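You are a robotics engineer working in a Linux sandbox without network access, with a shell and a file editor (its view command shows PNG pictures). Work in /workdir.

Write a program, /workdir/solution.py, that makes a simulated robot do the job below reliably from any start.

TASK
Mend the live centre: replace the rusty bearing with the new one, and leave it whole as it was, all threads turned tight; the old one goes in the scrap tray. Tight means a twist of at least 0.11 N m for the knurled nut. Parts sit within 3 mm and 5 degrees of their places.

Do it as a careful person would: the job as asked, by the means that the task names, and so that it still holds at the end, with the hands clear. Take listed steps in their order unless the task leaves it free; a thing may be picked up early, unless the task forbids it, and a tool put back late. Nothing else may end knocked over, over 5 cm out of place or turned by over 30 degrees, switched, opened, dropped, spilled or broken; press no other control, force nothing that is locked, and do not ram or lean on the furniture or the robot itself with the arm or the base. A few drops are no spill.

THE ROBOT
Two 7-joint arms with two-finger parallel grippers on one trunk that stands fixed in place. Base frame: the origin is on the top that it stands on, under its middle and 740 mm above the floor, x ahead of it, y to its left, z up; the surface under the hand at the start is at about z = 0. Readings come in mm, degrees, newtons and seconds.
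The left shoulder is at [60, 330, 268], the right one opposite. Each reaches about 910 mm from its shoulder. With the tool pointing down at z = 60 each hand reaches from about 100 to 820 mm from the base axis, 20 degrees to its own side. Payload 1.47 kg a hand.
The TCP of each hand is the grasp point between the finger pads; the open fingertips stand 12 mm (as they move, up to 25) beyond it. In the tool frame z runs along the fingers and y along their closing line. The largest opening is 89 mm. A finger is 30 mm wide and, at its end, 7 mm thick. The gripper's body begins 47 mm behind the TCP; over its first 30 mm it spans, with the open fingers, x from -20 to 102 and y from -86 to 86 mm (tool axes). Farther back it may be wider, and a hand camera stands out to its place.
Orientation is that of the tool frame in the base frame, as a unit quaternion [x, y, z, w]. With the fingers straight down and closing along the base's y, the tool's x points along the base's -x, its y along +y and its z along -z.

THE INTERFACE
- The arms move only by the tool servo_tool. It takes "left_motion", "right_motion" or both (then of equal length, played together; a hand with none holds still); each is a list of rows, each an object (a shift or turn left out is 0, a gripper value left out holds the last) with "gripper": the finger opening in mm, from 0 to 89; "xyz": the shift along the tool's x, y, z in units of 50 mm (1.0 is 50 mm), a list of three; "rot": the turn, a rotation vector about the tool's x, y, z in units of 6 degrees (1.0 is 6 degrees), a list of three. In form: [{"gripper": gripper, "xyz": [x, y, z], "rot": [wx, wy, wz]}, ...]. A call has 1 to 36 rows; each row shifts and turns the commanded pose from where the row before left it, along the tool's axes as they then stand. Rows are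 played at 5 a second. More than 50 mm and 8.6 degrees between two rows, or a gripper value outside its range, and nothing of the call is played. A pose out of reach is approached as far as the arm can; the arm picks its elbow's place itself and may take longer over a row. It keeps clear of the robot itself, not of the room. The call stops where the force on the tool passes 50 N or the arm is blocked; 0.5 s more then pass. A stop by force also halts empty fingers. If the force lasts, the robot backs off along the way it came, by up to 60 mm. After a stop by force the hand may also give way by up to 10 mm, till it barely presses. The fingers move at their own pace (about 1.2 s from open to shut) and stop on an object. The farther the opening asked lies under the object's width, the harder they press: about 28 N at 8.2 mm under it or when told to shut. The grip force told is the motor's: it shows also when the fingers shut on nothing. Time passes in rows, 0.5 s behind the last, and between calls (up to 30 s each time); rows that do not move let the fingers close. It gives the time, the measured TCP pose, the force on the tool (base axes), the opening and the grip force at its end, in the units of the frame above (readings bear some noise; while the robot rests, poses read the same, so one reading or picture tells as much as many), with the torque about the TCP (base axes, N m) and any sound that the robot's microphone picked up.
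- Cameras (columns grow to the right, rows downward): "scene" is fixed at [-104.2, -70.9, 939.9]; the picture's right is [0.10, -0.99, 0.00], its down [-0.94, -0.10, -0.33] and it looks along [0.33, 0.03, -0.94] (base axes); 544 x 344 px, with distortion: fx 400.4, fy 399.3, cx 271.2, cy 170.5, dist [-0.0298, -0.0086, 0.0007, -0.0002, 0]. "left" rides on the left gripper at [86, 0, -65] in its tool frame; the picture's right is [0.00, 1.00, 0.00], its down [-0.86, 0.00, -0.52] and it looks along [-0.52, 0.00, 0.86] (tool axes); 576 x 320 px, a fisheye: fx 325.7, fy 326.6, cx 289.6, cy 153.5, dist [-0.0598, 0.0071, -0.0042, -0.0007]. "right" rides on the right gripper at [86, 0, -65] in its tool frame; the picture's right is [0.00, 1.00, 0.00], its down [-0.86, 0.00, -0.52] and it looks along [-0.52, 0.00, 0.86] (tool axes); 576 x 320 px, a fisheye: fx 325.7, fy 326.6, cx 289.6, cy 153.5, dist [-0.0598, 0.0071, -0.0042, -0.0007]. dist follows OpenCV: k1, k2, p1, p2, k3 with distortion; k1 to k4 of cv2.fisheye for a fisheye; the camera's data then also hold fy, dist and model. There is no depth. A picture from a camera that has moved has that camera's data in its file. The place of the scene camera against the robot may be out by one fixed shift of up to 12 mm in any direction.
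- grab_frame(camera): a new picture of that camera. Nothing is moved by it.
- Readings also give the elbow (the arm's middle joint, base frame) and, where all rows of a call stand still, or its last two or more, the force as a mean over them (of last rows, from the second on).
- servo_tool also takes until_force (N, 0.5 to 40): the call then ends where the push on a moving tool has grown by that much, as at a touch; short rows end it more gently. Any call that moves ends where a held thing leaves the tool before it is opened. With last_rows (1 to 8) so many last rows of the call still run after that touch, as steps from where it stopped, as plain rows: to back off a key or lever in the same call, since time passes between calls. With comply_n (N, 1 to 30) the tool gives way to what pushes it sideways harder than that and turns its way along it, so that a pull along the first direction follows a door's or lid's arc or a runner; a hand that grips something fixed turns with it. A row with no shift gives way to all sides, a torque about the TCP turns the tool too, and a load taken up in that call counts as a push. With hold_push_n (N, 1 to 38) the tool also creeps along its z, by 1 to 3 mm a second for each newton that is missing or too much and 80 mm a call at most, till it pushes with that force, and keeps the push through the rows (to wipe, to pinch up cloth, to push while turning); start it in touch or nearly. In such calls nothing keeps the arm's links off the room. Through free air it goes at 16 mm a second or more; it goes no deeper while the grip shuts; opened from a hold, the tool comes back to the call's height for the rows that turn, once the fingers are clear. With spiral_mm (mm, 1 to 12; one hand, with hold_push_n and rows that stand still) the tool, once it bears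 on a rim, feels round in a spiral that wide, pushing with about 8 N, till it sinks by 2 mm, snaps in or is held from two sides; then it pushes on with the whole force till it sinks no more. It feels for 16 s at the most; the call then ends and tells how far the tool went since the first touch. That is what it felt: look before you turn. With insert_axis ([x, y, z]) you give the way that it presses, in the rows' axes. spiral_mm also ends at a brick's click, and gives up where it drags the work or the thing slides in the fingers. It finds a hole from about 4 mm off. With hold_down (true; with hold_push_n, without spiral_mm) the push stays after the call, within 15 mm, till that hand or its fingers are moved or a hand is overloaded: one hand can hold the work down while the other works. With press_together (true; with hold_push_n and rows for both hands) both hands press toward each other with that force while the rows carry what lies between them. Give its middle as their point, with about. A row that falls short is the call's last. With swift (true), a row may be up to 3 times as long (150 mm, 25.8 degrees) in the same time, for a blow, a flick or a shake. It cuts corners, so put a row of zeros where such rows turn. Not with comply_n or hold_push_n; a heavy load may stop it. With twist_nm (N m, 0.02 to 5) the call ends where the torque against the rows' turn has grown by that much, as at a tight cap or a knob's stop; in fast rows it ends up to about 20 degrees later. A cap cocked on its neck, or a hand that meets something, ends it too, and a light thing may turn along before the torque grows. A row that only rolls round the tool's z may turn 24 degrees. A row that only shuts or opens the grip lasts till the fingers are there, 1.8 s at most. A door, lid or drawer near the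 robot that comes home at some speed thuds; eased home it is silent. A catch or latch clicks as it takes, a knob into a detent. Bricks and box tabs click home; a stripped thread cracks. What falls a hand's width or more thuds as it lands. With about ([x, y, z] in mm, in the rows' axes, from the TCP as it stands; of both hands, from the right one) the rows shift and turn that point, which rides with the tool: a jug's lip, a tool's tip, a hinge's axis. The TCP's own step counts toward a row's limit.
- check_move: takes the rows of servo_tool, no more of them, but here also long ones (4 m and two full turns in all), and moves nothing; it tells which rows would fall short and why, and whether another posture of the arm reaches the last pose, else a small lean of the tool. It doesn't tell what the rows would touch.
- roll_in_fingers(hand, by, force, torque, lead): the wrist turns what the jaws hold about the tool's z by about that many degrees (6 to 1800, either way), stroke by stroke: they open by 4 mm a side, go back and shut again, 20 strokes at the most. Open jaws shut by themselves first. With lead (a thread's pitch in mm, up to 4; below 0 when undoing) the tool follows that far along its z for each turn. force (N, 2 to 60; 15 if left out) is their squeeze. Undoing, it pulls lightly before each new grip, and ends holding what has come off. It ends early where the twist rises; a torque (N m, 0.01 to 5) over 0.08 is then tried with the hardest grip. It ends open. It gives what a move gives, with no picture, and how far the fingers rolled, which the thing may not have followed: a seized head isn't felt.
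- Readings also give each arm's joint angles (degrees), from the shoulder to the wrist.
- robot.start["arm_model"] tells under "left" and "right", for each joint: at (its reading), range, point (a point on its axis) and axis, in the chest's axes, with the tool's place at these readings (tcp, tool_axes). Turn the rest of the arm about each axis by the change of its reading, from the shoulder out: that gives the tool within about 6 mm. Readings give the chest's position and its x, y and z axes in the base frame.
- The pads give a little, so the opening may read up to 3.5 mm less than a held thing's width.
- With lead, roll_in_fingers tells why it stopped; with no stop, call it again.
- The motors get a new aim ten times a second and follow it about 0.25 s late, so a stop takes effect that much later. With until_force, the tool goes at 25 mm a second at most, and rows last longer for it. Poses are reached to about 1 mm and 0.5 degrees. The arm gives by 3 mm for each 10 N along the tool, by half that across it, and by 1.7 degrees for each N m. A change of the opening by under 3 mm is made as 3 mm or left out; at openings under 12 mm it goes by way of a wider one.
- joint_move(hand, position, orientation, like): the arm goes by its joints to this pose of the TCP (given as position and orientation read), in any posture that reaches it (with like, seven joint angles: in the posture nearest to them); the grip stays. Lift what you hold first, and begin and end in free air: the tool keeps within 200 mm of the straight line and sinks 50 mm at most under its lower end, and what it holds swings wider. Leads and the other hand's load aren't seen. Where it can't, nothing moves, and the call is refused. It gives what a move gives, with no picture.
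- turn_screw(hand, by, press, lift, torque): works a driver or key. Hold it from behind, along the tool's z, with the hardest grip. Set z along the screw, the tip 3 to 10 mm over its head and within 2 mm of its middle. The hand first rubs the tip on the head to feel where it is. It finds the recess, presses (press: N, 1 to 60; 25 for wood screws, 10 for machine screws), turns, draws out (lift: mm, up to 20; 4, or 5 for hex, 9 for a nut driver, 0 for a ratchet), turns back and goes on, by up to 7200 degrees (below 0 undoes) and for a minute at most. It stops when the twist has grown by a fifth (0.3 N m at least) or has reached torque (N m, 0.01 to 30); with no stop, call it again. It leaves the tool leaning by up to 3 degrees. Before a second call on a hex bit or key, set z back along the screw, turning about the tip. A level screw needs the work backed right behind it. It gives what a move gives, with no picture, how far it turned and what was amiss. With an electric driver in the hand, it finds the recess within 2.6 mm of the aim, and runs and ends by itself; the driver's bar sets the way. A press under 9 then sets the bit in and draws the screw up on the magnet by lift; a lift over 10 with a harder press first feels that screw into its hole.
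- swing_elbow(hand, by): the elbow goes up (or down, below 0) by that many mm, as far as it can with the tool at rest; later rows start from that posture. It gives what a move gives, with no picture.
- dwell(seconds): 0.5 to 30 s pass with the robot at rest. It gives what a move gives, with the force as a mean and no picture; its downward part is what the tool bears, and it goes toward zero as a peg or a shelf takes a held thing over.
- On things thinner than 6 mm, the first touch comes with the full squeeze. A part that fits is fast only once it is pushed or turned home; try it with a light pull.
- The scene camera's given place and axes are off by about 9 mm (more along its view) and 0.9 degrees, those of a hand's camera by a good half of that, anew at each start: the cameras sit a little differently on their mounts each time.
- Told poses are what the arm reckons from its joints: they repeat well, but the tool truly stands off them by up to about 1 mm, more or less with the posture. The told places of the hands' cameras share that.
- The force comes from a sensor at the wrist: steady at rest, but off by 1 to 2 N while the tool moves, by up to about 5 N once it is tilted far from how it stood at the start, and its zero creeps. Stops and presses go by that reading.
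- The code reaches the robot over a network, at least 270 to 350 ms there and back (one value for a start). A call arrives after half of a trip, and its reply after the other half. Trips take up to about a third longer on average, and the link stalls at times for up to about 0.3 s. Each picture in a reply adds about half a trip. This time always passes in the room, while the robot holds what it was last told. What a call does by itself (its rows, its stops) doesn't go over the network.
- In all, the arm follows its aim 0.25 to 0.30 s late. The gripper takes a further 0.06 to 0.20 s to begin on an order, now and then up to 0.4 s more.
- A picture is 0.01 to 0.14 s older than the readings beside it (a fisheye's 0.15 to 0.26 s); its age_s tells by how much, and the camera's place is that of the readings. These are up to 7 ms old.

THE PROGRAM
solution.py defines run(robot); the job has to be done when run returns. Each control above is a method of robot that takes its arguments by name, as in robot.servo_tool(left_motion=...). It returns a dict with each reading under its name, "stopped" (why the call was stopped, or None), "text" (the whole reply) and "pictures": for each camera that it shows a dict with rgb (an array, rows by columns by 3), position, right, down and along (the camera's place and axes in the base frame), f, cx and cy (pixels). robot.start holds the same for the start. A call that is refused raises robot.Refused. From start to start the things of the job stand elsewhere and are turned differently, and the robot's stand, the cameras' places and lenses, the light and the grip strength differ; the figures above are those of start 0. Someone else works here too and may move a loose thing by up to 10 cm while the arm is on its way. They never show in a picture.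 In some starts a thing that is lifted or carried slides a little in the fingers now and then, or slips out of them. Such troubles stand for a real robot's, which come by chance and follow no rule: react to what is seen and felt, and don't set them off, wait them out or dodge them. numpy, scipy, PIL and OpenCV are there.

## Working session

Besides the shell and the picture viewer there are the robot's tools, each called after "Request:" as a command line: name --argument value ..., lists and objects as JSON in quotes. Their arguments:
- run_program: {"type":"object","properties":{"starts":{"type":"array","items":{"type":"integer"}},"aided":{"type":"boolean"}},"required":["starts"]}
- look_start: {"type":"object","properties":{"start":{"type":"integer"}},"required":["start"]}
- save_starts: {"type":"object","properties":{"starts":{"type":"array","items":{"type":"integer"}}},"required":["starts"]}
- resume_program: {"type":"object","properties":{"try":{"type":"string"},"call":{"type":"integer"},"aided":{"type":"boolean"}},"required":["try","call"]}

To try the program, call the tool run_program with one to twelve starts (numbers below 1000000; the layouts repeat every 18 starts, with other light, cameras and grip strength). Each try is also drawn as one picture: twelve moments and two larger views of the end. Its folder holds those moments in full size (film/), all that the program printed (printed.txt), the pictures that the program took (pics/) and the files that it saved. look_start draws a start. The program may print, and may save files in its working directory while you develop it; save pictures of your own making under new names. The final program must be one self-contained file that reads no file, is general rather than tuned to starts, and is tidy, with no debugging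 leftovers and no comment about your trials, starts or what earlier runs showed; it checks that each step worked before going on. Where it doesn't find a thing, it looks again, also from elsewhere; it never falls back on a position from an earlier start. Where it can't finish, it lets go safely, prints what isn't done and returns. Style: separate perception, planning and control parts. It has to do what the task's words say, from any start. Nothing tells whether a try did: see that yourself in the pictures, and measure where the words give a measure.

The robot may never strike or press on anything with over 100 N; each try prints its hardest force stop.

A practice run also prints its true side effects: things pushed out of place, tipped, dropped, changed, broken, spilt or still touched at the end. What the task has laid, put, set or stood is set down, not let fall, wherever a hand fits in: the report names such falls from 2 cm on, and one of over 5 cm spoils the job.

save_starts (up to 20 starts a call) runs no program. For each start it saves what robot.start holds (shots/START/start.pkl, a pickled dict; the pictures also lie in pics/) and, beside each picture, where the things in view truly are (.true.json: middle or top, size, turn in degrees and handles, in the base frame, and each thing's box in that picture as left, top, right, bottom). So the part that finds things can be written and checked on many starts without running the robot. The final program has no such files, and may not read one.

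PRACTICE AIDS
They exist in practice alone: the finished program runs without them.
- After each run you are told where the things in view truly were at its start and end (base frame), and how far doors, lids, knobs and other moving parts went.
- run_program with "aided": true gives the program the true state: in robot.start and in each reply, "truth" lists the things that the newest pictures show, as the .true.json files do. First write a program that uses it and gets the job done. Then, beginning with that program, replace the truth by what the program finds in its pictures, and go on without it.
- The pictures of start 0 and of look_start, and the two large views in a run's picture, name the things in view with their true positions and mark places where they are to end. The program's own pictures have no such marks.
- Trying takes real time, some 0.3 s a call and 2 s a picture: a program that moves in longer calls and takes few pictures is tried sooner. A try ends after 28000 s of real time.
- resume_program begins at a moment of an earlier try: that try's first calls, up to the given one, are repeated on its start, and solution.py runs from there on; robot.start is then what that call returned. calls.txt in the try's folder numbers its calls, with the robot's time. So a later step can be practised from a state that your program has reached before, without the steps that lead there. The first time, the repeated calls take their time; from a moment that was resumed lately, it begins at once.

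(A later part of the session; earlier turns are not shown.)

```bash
        arm, plan, sightings = self.worker, self.plan, []
        outward = float(bearing_of(plan.stand.middle - arm.linkage.shoulder))
        sense = 1 if arm.linkage.twist(arm.tcp, arm.pose.heading) > 0 else -1
        for height, twist in ((260, 110), (260, 0), (260, -110), (150, -110), (150, -40), (150, 110), (150, 40)):
            view = self.view_of(arm, plan.stand.middle, height, outward + sense * twist)
            seen, quality = align_stand(view, plan.stand, plan.stack, 16)
            if quality > 0.4:
                sightings.append((view, seen))
                plan.stand = Stand(at_height(np.median([s.middle for _, s in sightings], 0), 0), seen.angle)
        if len(sightings) < 4:
            raise Setback('the live centre was not recognised from close by')
        plan.stand, quality = calibrate(arm.camera, sightings, plan.stack)
        self.lean = plan.working_lean(arm.linkage)
        if quality < 0.5 or self.lean is None:
            raise Setback('the pictures of the live centre do not agree')

    def spot(self, view, part, faint=WELL_SEEN):
        """The place of a loose part in a picture, upright or not, or None."""
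        place, quality = find_lying(view, part, self.plan.floors())
        if quality < 0.85:
            other, other_quality = find_lying(view, part, self.plan.floors(), resting_axes(part))
            if other_quality > quality + 0.08:
                place, quality = other, other_quality
        return place if quality > faint else None

    def inspect(self, part, point):
        """Look closely at the point, and from a second side too unless the part plainly stands there."""
        arm = self.arm_for(point, self.active)
        view = self.view_of(arm, point, 150)
        place = self.spot(view, part, FAINTLY_SEEN)
        if place is None:
            return None
        views = [view]
        if place.tilt > 3 or refine_place(views, part, place, (2, 2, 0.5, 0.1, 0.1, 0.1))[1] < 0.85:
            twist = arm.linkage.twist(arm.tcp, arm.pose.heading)
            views.append(self.view_of(arm, place.middle, 150, arm.pose.heading - math.copysign(100, twist)))
        starts = [place] + [self.spot(other, part, FAINTLY_SEEN) for other in views[1:]]
        place, quality = best_of(refine_place(views, part, start, (5, 5, 3, 15, 15, 15)) for start in starts if start)
        return place if quality > FAINTLY_SEEN + 0.05 else None

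    def search_views(self, point):
        """Pictures of the bench in a widening search about a point."""
        for height in (200, 300):
            arm = self.arm_for(point, self.active)
            outward = float(bearing_of(point - arm.linkage.shoulder))
            for twist in sorted((-120, 0, 120), key=lambda t: abs(t - arm.linkage.twist(arm.tcp, arm.pose.heading))):
                yield self.view_of(arm, point, height, outward + twist)
        for arm in (self.active, self.other(self.active)):
            for swing in (45, -10):
                tcp = at_height(arm.linkage.shoulder + 360 * direction(arm.linkage.inward * swing), SURVEY_HEIGHT)
                if self.plan.over_bench(tcp, 90):
                    pose = self.go(arm, [Pose(tcp, arm.linkage.inward * swing)])
                    yield from self.look_round(arm, pose)

    def find(self, part):
        """Find a part that is not where it was known to be: on the spindle or anywhere on the bench."""
        plan, point = self.plan, self.lost[part]
        self.active.open(FULL_OPENING)
        if part in plan.stack:
            plan.stack.remove(part)
        by_spindle = level_distance(point, plan.stand.middle) < 25
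        on_shaft = self.see_on_shaft(part) if by_spindle else None
        looked_at = []
        for view in [] if on_shaft else self.search_views(point):
            guess = self.spot(view, part, FAINTLY_SEEN)
            if guess and all(level_distance(guess.middle, old) > 20 for old in looked_at):
                looked_at.append(guess.middle)
                place = self.inspect(part, guess.middle)
                if place:
                    plan.loose[part] = place
                    del self.lost[part]
                    return
        if not by_spindle:
            raise Setback(f'the {part.name} is nowhere to be seen')
        plan.stack.append(part)
        del self.lost[part]

    def see_on_shaft(self, part):
        """The place of the part on the spindle if it is seen there, else None."""
        arm, stand = self.worker, self.plan.stand
        place, quality = find_on_shaft(self.view_of(arm, stand.middle, 165), part, stand)
        return place if quality > FAINTLY_SEEN + 0.05 else None

    def find_tray(self, arm):
        """See where the tray is now; it may have been moved."""
        plan = self.plan
        for height, turn in ((170, None), (260, 0), (260, 120), (260, -120)):
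            heading = None if turn is None else float(bearing_of(plan.tray.middle - arm.linkage.shoulder)) + turn
            view = self.view_of(arm, plan.tray.middle, height, heading)
            tray, score = plan.bench.find_rectangle([view], 'red', TRAY_TOP / 2, TRAY_SIZE, near=plan.tray.middle)
            if score > 0.3:
                plan.tray = tray
            if score > 0.55:
                return
        raise Setback('the tray is not in sight')

    # ---- taking and laying

    def pick(self, part, preferred):
        """Take a loose part off the bench, with the preferred arm if it reaches. Returns the arm."""
        plan, pose = self.plan, None
        for _ in range(5):
            place = plan.loose[part]
            arm = self.arm_for(place.middle, preferred)
            if pose is None or arm is not self.active:
                self.use(arm)
                arm.open(approach_opening(part))
                poses = plan.grasps(arm.linkage, arm.pose, part, place, self.lean if arm is self.worker else 0.0)
                pose = self.go(arm, poses, above=HOVER)
            seen = self.see_again(arm.look(), part, place)
            if seen is None:
                self.lost[part] = plan.loose.pop(part).middle
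                raise Setback(f'the {part.name} is no longer where it was')
            plan.loose[part] = seen
            if level_distance(seen.middle, place.middle) > 10:
                pose = None
                continue
            pose = plan.grasp_pose(part, seen, pose.heading, pose.lean)
            arm.settle(pose.shifted((part.depth(seen.axis) + part.depth(-seen.axis) + 5) * UP), tolerance=0.7)
            if arm.lower(arm.aimed.tcp[2] - pose.tcp[2], step=2.5, force=5) and arm.tcp[2] > pose.tcp[2] + 2.5:
                raise Setback(f'the fingers met something on their way to the {part.name}')
            arm.shut_on(plan.hold_from(part, seen, arm.pose))
            del plan.loose[part]
            self.rise(arm)
            return arm
        raise Setback(f'the {part.name} does not stay put')

    def see_again(self, view, part, place):
        """A fresh fix of a part that was last seen at this place."""
        if place.tilt >= 8:
            seen, quality = refine_place([view], part, place, (2, 2, 1, 2, 2, 2))
            return seen if quality > FAINTLY_SEEN - 0.1 else None
        seen, quality = find_lying(view, part, self.plan.floors())
        return seen if quality > WELL_SEEN - 0.1 else None

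    def check_hold(self, arm):
        """See how the part sits in the fingers now. Returns the picture."""
        view = arm.look()
        hold, quality = find_in_hand(view, arm.hold)
        if quality > 0.45:
            arm.hold = hold
        return view

    def set_down(self, arm, pose):
        """Lower the held part from above the pose till it bears on the floor, let go and rise."""
        floor = (pose.tcp + pose.axes @ arm.hold.place.middle)[2] - arm.hold.part.depth(pose.axes @ arm.hold.place.axis)
        self.check_hold(arm)
        part = arm.hold.part
        touched = arm.lower(arm.held_bottom - floor - 8, step=5, force=5) or arm.lower(14)
        if not touched or arm.held_bottom > floor + (6 if abs(pose.lean) < 25 else 18):
            raise Setback(f'the {part.name} did not come down on a free floor')
        place = Place(at_height(arm.held_place.middle, floor + part.height / 2), UP)
        upright = arm.held_place.tilt < 10
        arm.open(approach_opening(part))
        self.lost[part] = place.middle
        self.rise(arm)
        seen = self.see_again(arm.look(), part, place) if upright else None
        if seen:
            self.plan.loose[part] = seen
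            del self.lost[part]

    def lay_aside(self, arm, taker=None, near=None):
        """Set the held part on a free spot of the mat that the taker, by default the worker, reaches."""
        near = self.plan.stand.middle if near is None else near
        poses = self.plan.free_layings(arm.linkage, arm.pose, arm.hold, [(taker or self.worker).linkage], near)
        self.set_down(arm, self.go(arm, poses, above=HOVER))

    def lift_off(self, part):
        """Take the topmost part off the spindle."""
        arm, plan = self.worker, self.plan
        self.use(arm)
        arm.open(approach_opening(part))
        hold = grasp_hold(part, self.lean)
        pose = self.go(arm, plan.spindle_poses(arm.linkage, arm.pose, hold, part.seat), above=ABOVE_TIP + 6 - part.seat)
        place, quality = find_on_shaft(arm.look(), part, plan.stand)
        if quality > FAINTLY_SEEN and place.middle[2] > part.seated(place.middle).middle[2] + 2.5:
            pose = hold.pose_for(at_height(plan.stand.middle, place.middle[2]), pose.heading, pose.lean)
        arm.settle(pose.at_height(arm.aimed.tcp[2]))
        if arm.lower(arm.aimed.tcp[2] - pose.tcp[2], step=4, force=6) and arm.tcp[2] > pose.tcp[2] + 2.5:
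            self.lost[part] = plan.stand.middle
            raise Setback(f'the fingers met something on their way to the {part.name}')
        zero = arm.force
        try:
            arm.shut_on(hold)
        except Setback:
            self.lost[part] = plan.stand.middle
            raise
        arm.yield_sideways(zero)
        if part is NUT:
            self.unscrew(arm, pose.tcp[2] - hold.pose_for(NUT.seated(plan.stand.middle).middle, 0, self.lean).tcp[2])
        plan.stack.remove(part)
        for _ in range(5):
            if not arm.lower(arm.held_bottom - ABOVE_TIP, step=4, force=14):
                return
            arm.yield_sideways(zero)
        plan.stack.append(part)
        arm.open(approach_opening(part))
        raise Setback(f'the {part.name} sticks on the spindle')

    def in_hand(self, part, preferred):
        """Get the part into a hand from wherever it is. Returns the arm."""
        arm = self.active
        if arm.hold and arm.hold.part is not part:
            self.lay_aside(arm)
        if arm.hold:
            return arm
        if part in self.lost:
            self.find(part)
        if part in self.plan.stack:
            self.lift_off(part)
            return self.worker
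        return self.pick(part, preferred)

    def bring_to_worker(self, part):
        """Get the part into the worker's hand, held so that it can go on the spindle."""
        for _ in range(5):
            arm = self.in_hand(part, self.worker)
            self.check_hold(arm)
            if arm is self.worker and self.holds_well(arm):
                return
            self.lay_aside(arm)
        raise Setback(f'the {part.name} does not come to sit well in the fingers')

    def holds_well(self, arm):
        part = arm.hold.part
        offset = arm.hold.place.middle - grasp_hold(part, self.lean).place.middle
        return abs(arm.hold.upright_lean - self.lean) < 4 and abs(offset[0]) < 5 and -3 < offset[2] < 0.45 * min(part.height, 20)

    # ---- the steps

    def strip(self, part):
        """Take a part off the spindle and see it standing on the mat, out of the way."""
        plan = self.plan
        for _ in range(4):
            if part in self.lost:
                self.find(part)
            place = plan.loose.get(part)
            if place and place.tilt < 8 and level_distance(place.middle, plan.stand.middle) > 60 + part.radius:
                return
            self.lay_aside(self.in_hand(part, self.worker))
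        raise Setback(f'the {part.name} does not come to stand on the mat')

    def scrap(self):
        """Set the rusty bearing down in the tray, by way of the mat and the other arm if need be."""
        plan = self.plan
        for _ in range(4):
            taker = self.tray_arm()
            arm = self.in_hand(RUSTY, taker)
            if arm is taker:
                self.find_tray(arm)
                poses = plan.tray_layings(arm.linkage, arm.pose, arm.hold)
                if poses:
                    pose = self.go(arm, poses, above=HOVER)
                    tray, score = plan.bench.find_rectangle([arm.look()], 'red', TRAY_TOP / 2, TRAY_SIZE, near=plan.tray.middle)
                    if score < 0.2 or tray.distance(arm.held_place.middle) > -RUSTY.radius - 4:
                        continue
                    self.set_down(arm, pose)
                    if RUSTY in self.lost:
                        self.find(RUSTY)
                    if self.in_tray():
                        return
                    continue
            self.lay_aside(arm, taker=self.tray_arm(), near=(plan.stand.middle + plan.tray.middle) / 2)
        raise Setback('the rusty bearing does not come to lie in the tray')

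    def tray_arm(self):
        """The arm that reaches well into the tray, the worker if it does."""
        tray = self.plan.tray
        spots = tray.middle + grid(around(40, 5), around(40, 5), [0])
        spots = spots[tray.distance(spots) < -RUSTY.radius - 20]
        slack = {arm: np.minimum(arm.linkage.slack_above(spots, 30), arm.linkage.slack_above(spots, 90)).max() for arm in self.arms}
        return self.worker if slack[self.worker] > 12 else max(slack, key=slack.get)

    def in_tray(self):
        place = self.plan.loose.get(RUSTY)
        return place is not None and place.middle[2] < TRAY_TOP and self.plan.tray.distance(place.middle) < -10

    def check_tray(self):
        arm = self.active
        arm.open(FULL_OPENING)
        self.find_tray(self.arm_for(self.plan.tray.middle, arm))
        place = self.plan.loose[RUSTY] = self.spot(self.active.look(), RUSTY, FAINTLY_SEEN)
        if place is None:
            self.lost[RUSTY] = self.plan.tray.middle
            del self.plan.loose[RUSTY]
            self.find(RUSTY)
        if not self.in_tray():
            self.scrap()

    def line_up(self, part):
        """Hold the part upright just over the tip of the spindle, both measured in the same picture."""
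        arm, plan = self.worker, self.plan
        self.bring_to_worker(part)
        pose = self.go(arm, plan.spindle_poses(arm.linkage, arm.pose, arm.hold, part.seat), above=ABOVE_TIP - part.seat)
        view = self.check_hold(arm)
        if not self.holds_well(arm):
            raise Setback(f'the {part.name} has shifted in the fingers')
        seen, quality = align_stand(view, plan.stand, plan.stack, 2)
        axis = (seen.middle + plan.stand.middle) / 2 if quality > 0.4 else plan.stand.middle
        arm.settle(arm.hold.pose_for(at_height(axis, TIP_TOP + 5 + part.height / 2), pose.heading, arm.hold.upright_lean))

    def thread_on(self, arm, depth):
        """Lower the held part along the spindle till its underside bears at about this height."""
        zero, home = arm.force, arm.aimed
        nudges = (size * direction(home.heading + angle) for size in (1.3, 2.6) for angle in (0.0, 180, 90, 270))
        for _ in range(20):
            before = arm.held_bottom
            slow_till = max(depth + 4, 84 if arm.hold.part is CONE else SHOULDER_TOP - 6) - 36 * (arm.hold.part is CONE)
            if before > slow_till + 1 and arm.lower(before - slow_till, step=1.25):
                pass
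            elif arm.held_bottom > depth + 6 and arm.lower(arm.held_bottom - depth - 5, step=3, force=5):
                pass
            elif not arm.lower(arm.held_bottom - depth + 4, force=4):
                raise Setback(f'the {arm.hold.part.name} went down farther than it should')
            if arm.held_bottom > depth + 1.5:
                self.check_hold(arm)
            if arm.held_bottom < depth + 1.5:
                return
            if np.any(arm.yield_sideways(zero)) or arm.held_bottom < before - 3 and arm.held_bottom < SHOULDER_TOP - 15:
                continue
            nudge = next(nudges, None)
            if nudge is None or not self.holds_well(arm):
                break
            arm.feel([arm.aimed.shifted(2 * UP), home.shifted(nudge).at_height(arm.aimed.tcp[2] + 2)], 1.5)
        raise Setback(f'the {arm.hold.part.name} does not go down the spindle')

    def fit(self, part):
        arm = self.worker
        self.line_up(part)
        self.thread_on(arm, part.seat)
        arm.open(approach_opening(part))
        self.plan.stack.append(part)
        self.rise(arm)
        place, quality = find_on_shaft(arm.look(), part, self.plan.stand)
        if quality > WELL_SEEN and (place.middle[2] - part.height / 2 > part.seat + 2.5 or place.tilt > 5):
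            raise Setback(f'the {part.name} is not down on its seat')

    # ---- the nut

    def nut_pose(self, heading, rise):
        """The pose that holds the nut when it stands this far above its seat."""
        return grasp_hold(NUT, self.lean).pose_for(NUT.seated(self.plan.stand.middle).middle + rise * UP, heading, self.lean)

    def turn_nut(self, arm, turn, turn_step=8.4, **options):
        """Turn the held nut about the spindle (anticlockwise above zero), following the thread.
        Returns how far the hand turned, and whether it was stopped."""
        start, before = arm.aimed, arm.pose.heading
        middle = start.tcp + start.axes @ arm.hold.place.middle
        shares = np.linspace(0, turn, math.ceil(abs(turn) / min(turn_step, 8.0)) + 1)[1:]
        stopped = arm.feel([arm.hold.pose_for(middle + share / 360 * THREAD_PITCH * UP, start.heading + share, start.lean)
                            for share in shares], 5, **options)
        return turn / 2 + wrap(arm.pose.heading - before - turn / 2), stopped

    def regrip_nut(self, arm, heading, rise):
        arm.open(NUT.width + 9)
        goal = self.nut_pose(heading, rise)
        turn = arm.linkage.twist(goal.tcp, heading) - arm.linkage.twist(arm.tcp, arm.aimed.heading)
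        arm.follow([[self.nut_pose(heading - left, rise) for left in np.linspace(turn, 0, math.ceil(abs(turn) / 8) + 2)[1:]]])
        zero = arm.force
        arm.shut_on(grasp_hold(NUT, self.lean))
        arm.yield_sideways(zero)

    def nut_is_caught(self, arm):
        """A light pull tells whether the thread holds the nut."""
        start = arm.aimed
        caught = arm.lower(-4, force=4.5)
        if caught:
            arm.feel([start], 2)
        return caught

    def nut_window(self, arm):
        window = self.plan.spindle_window(arm.linkage, NUT, self.lean)
        return window[0], window[-1]

    def unscrew(self, arm, rise):
        """Turn the nut off stroke by stroke; it ends held and free."""
        first, last = self.nut_window(arm)
        while rise < THREAD_LENGTH + 3 * THREAD_PITCH:
            if rise > THREAD_LENGTH - 2 * THREAD_PITCH and not self.nut_is_caught(arm):
                return
            if wrap(arm.pose.heading - (first + last) / 2) > (first - last) / 2 + 10:
                self.regrip_nut(arm, first, min(rise, THREAD_LENGTH))
            turned, _ = self.turn_nut(arm, last - first)
            rise += max(turned, 20) / 360 * THREAD_PITCH
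        arm.open(approach_opening(NUT))
        raise Setback('the nut does not come off')

    def fasten(self):
        """Start the nut on its thread, run it down and turn it tight."""
        arm, plan = self.worker, self.plan
        if NUT not in plan.stack or NUT in self.lost:
            self.line_up(NUT)
            self.thread_on(arm, NUT.seat + THREAD_LENGTH - 0.3)
            arm.feel([arm.aimed.shifted(-1.0 * UP)], 1)
            plan.stack.append(NUT)
            rise = float(THREAD_LENGTH)
        else:
            rise = self.nut_rise()
            arm.open(approach_opening(NUT))
            pose = self.go(arm, plan.spindle_poses(arm.linkage, arm.pose, grasp_hold(NUT, self.lean), NUT.seat + rise), above=25)
            arm.lower(25, step=2.5, force=6)
            arm.shut_on(grasp_hold(NUT, self.lean))
        try:
            self.run_down(arm, rise)
            torque = self.tighten(arm)
        finally:
            arm.open(NUT.width + 12)
        self.rise(arm)
        rise = self.nut_rise()
        if torque < LEAST_TORQUE or rise > 1.5:
            raise Setback(f'the nut took {torque:.2f} N m and stands {rise:.1f} mm above its seat')
        print(f'The nut was turned tight with {torque:.2f} N m.')

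    def nut_rise(self):
        """How far the nut is seen to stand above its seat."""
        place = self.see_on_shaft(NUT) or self.see_on_shaft(NUT)
        if place is None:
            self.lost[NUT] = self.plan.stand.middle
            raise Setback('the nut is not seen on the spindle')
        return float(np.clip(place.middle[2] - NUT.height / 2 - NUT.seat, 0, THREAD_LENGTH + 3))

    def run_down(self, arm, rise):
        """Turn the nut down its thread till it is snug."""
        first, last = self.nut_window(arm)
        caught, total = False, 0.0
        while total < (THREAD_LENGTH / THREAD_PITCH + 3) * 360:
            turn = (first - last) / 2 - wrap(arm.pose.heading - (first + last) / 2)
            turned, stopped = self.turn_nut(arm, min(turn, -5), twist_nm=SNUG_TORQUE)
            total -= min(turned, -20)
            rise = max(0.0, rise + turned / 360 * THREAD_PITCH)
            if stopped and rise < 2 * THREAD_PITCH:
                return
            if not caught and total > 170:
                caught = self.nut_is_caught(arm)
                if not caught:
                    rise = THREAD_LENGTH
                    arm.lower(7)
                    arm.feel([arm.aimed.shifted(-1.0 * UP)], 1)
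                    if total > 900:
                        self.lost[NUT] = self.plan.stand.middle
                        raise Setback('the nut does not catch its thread')
                    self.turn_nut(arm, last - first)
                    continue
            self.regrip_nut(arm, last, rise)
        raise Setback('the nut does not come snug')

    def tighten(self, arm):
        """Turn on in small steps, reading the torque at rest after each. Returns the highest reading."""
        first, last = self.nut_window(arm)
        best = 0.0
        for _ in range(3):
            self.regrip_nut(arm, min(last, (first + last) / 2 + 30), 0.0)
            zero = arm.torque[2]
            for _ in range(20):
                self.turn_nut(arm, -3 if best < 0.1 else -1.5)
                best = max(best, float(arm.torque[2] - zero))
                if best >= TIGHT_TORQUE:
                    return best
            if best >= LEAST_TORQUE:
                break
        return best


def run(robot):
    Job(robot).run()
E
cat > dev/hooks.py <<'E'


# ---------------------------------------------------------------- practice hooks
import pickle, time, traceback, os
np.set_printoptions(suppress=True, linewidth=220, precision=1)
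_log=open('log.txt','w'); _T={'t':0,'n':0,'truth':{},'calls':0}
_print=print
def L(*a):
    _log.write(f"[{_T['t']:.0f} c{_T['calls']}] "+' '.join(str(x) for x in a)+'\n'); _log.flush()
def print(*a):
    _print(f"[{_T['t']:.0f} c{_T['calls']}]",*a); L('!!',*a)
def fmt(x):
    if isinstance(x,Place): return f"P{x.middle}t{x.tilt:.0f}@{bearing_of(x.axis):.0f}"
    if isinstance(x,Pose): return f"{x.tcp}h{wrap(x.heading):.0f}l{x.lean:.0f}"
    if isinstance(x,Hold): return f"H{x.place.middle}u{x.upright_lean:.1f}"
    if isinstance(x,(Stand,Rectangle)): return f"{x.middle}a{x.angle:.1f}"
    if isinstance(x,(Part,Arm)): return x.name
    if isinstance(x,View): return f"v{x.n}"
    if isinstance(x,(float,np.floating)): return f"{x:.2f}"
    if isinstance(x,(tuple,list)): return '('+' '.join(fmt(y) for y in x[:3])+')'
    if isinstance(x,(np.ndarray,int,bool,str,np.bool_)) or x is None: return str(x)
    return '.'
class Spy:
    def __init__(s,r): s.r=r; s.start=r.start; s.Refused=r.Refused; s.last=r.start
    def __getattr__(s,k):
        def f(**a):
            _T['calls']+=1
            rep=getattr(s.r,k)(**a)
            if 'left_position' in rep: s.last=rep; _T['t']=rep['t']
            tr=rep.get('truth')
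            if tr and k=='grab_frame':
                for t in (tr['things'] if isinstance(tr,dict) else tr): _T['truth'][t['name']]=t
            if k=='grab_frame':
                _T['n']+=1; p=dict(rep['pictures'][a['camera']]); _T['pend']={'pic':p,'truth':tr,'last':{k:v for k,v in s.last.items() if k not in('pictures','arm_model','truth','text')}}
            elif k=='check_move':
                if any('short' in x for x in rep): L('   check:',rep['text'].split('\n')[0][:200])
            else:
                h=a.get('hand') or [x for x in a if x.endswith('_motion')][0][:-7]
                R=Rotation.from_quat(rep[h+'_orientation']).as_matrix()
                L('    ',k[:5],h[0],len(a.get(h+'_motion',[])),{x:v for x,v in a.items() if x in('until_force','twist_nm')} or '',np.array(rep[h+'_position']),f"h{bearing_of(R[:,0]):.0f} l{np.degrees(np.arcsin(R[2,0])):.1f} F",np.array(rep[h+'_contact_force']),'Tz',rep[h+'_ft_torque'][2],'op',rep[h+'_opening'],'q',np.round(rep[h+'_joint angles']).astype(int),(rep['stopped'] or '')[:50],[l for l in rep['text'].split('\n') if not l.startswith(('t:','left','right','chest','stopped','truth'))] or '')
            return rep
        return f
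_look=Arm.look
def look(s):
    v=_look(s); v.n=_T['n']; d=_T['pend']; d['mount']=s.camera.mount.copy(); d['hand']=s.name; d['t']=_T['t']; d['call']=_T['calls']
    d['hold']=s.hold and (s.hold.part.name,s.hold.place.middle,s.hold.place.axis)
    pl=_T['job'].plan
    if pl: d['stand']=(pl.stand.middle,pl.stand.angle); d['stack']=[p.name for p in pl.stack]; d['tray']=(pl.tray.middle,pl.tray.angle)
    d['pic']['rgb']=None; pickle.dump(d,open(f'v{v.n:03d}.pkl','wb')); return v
Arm.look=look
def _wrap(owner,name,enter=False):
    g=globals(); f=getattr(owner,name) if owner else g[name]
    def w(*a,**k):
        args=a[1:] if owner else a
        if enter: L('>',name,*[fmt(x) for x in args])
        t=time.process_time(); r=f(*a,**k)
        if not enter:
            part=next((x.part if isinstance(x,Hold) else x for x in args if isinstance(x,(Part,Hold))),None); tr=part and _T['truth'].get(part.name)
            L('  =',name,*[fmt(x) for x in args if isinstance(x,(View,Part,Hold,str))],'->',fmt(r),f"TRUE{tr['centre']}t{tr['tilt']}" if tr else '',f'{time.process_time()-t:.1f}s')
        return r
    setattr(owner,name,w) if owner else g.__setitem__(name,w)
for n in('align_stand','calibrate','find_lying','find_on_shaft','find_in_hand'): _wrap(None,n)
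_wrap(BenchMap,'find_rectangle')
for n in('inspect','nut_window','nut_is_caught','tighten','nut_rise'): _wrap(Job,n)
for n in('attempt','find','pick','set_down','lay_aside','lift_off','line_up','thread_on','unscrew','run_down','find_tray','withdraw'): _wrap(Job,n,True)
def run(robot):
    job=_T['job']=Job(Spy(robot))
    try: job.run()
    except Exception: _print(traceback.format_exc()[-1500:]); L(traceback.format_exc())
    L('END mount',[a.camera.mount for a in job.arms],'cpu',time.process_time())
E
cat > build.sh <<'E'
#!/bin/bash
cd /workdir; cat src/a_model.py src/b_perception.py src/c_planning.py src/d_control.py src/e_job.py > final.py
if [ "$1" = final ]; then cp final.py solution.py; else cat final.py dev/hooks.py $1 > solution.py; fi
python3 -c "import solution" && rm -f log.txt; wc -l final.py
E
chmod +x build.sh; ./build.sh; ls runs/012_start1/pics | head -5; du -sh runs; df -h /workdir | tail -1; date
```

```text
1760 final.py
000_left.json
000_left.png
000_right.json
000_right.png
000_scene.json
228M	runs
/dev/vda        252G  1.7G   80G   2% /
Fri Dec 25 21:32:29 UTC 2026
```

Request:
run_program --starts '[5]' --aided true

```text
start 5: the program ran to its end; ended at 1623 s after 822 calls; force stops 0; side effects: none; picture: runs/016_start5/film.png
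truly, at the start (base frame, mm): new bearing middle [318.0, 85.0, 6.0], turned 66.0 degrees; steel cone middle [225.0, 40.0, 74.0], turned -90.0 degrees; knurled nut middle [225.0, 40.0, 107.0], turned -90.0 degrees; centre scrap top [209.0, -151.0, 4.0], turned -67.0 degrees; leaflet middle [553.0, -1.0, 133.0], turned -76.0 degrees; scrap tray middle [209.0, -151.0, 14.0], turned -67.0 degrees; bearing box middle [580.0, -290.0, 11.0], turned -104.0 degrees
truly, at the end (base frame, mm): new bearing middle [225.0, 40.0, 56.0], turned 141.0 degrees; brass sleeve middle [346.0, 19.0, 7.0], turned -166.0 degrees; sealed bearing middle [116.0, 148.0, 6.0], turned -77.0 degrees; steel cone middle [331.0, -80.0, 24.0], turned -116.0 degrees; knurled nut middle [223.0, 173.0, 8.0], turned -64.0 degrees; rusty bearing middle [212.0, -150.0, 10.0], turned -127.0 degrees; centre scrap top [209.0, -151.0, 4.0], turned -67.0 degrees; tool box lid middle [619.0, 510.0, 167.0], turned to -0.0 degrees (shut 0.0, open 105.0); leaflet middle [553.0, -1.0, 133.0], turned -76.0 degrees; scrap tray middle [209.0, -151.0, 14.0], turned -67.0 degrees; tool box middle [620.0, 510.0, 62.0], turned -88.0 degrees
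truly, parts that move: tool box lid turns from 0 (shut) to 105 (open) degrees: -0 at the start, -0 to -0 on the way, -0 at the end
[551 c227] Trying to fit the new bearing: the new bearing does not go down the spindle.
[640 c280] Trying to fit the new bearing: the new bearing does not go down the spindle.
[719 c324] Trying to fit the new bearing: the new bearing does not go down the spindle.
[795 c366] Trying to fit the new bearing: the new bearing does not go down the spindle.
[805 c372] Trying to fit the new bearing: the new bearing has shifted in the fingers.
[887 c420] Trying to fit the new bearing: the new bearing does not go down the spindle.
[1029 c496] Trying to fit the brass sleeve: the brass sleeve does not go down the spindle.
[1116 c546] Trying to fit the brass sleeve: the brass sleeve does not go down the spindle.
[1193 c588] Trying to fit the brass sleeve: the brass sleeve does not go down the spindle.
[1275 c634] Trying to fit the brass sleeve: the brass sleeve does not go down the spindle.
[1352 c676] Trying to fit the brass sleeve: the brass sleeve does not go down the spindle.
[1428 c717] Trying to fit the brass sleeve: the brass sleeve does not go down the spindle.
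[1511 c764] Trying to fit the brass sleeve: the brass sleeve does not go down the spindle.
[1595 c810] Trying to fit the brass sleeve: the brass sleeve does not go down the spindle.
[1600 c812] Stopped: could not fit the brass sleeve. Not done: fit the brass sleeve; fit the sealed bearing; fit the steel cone; screw the knurled nut tight; see that the rusty bearing lies in the tray.
```

```bash
cd /workdir && ls && wc -l src/*.py final.py dev/hooks.py && cat build.sh && ls runs/016_start5 | head -20 && wc runs/016_start5/log.txt
```

```text
build.sh
dev
final.py
pics
runs
shots
solution.py
src
start0
   217 src/a_model.py
   403 src/b_perception.py
   315 src/c_planning.py
   169 src/d_control.py
   656 src/e_job.py
  1760 final.py
    70 dev/hooks.py
  3590 total
#!/bin/bash
cd /workdir; cat src/a_model.py src/b_perception.py src/c_planning.py src/d_control.py src/e_job.py > final.py
if [ "$1" = final ]; then cp final.py solution.py; else cat final.py dev/hooks.py $1 > solution.py; fi
python3 -c "import solution" && rm -f log.txt; wc -l final.py
calls.txt
film
film.png
log.txt
pics
printed.txt
solution.py
v001.pkl
v002.pkl
v003.pkl
v004.pkl
v005.pkl
v006.pkl
v007.pkl
v008.pkl
v009.pkl
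v010.pkl
v011.pkl
v012.pkl
v013.pkl
   894  21446 109632 runs/016_start5/log.txt
```

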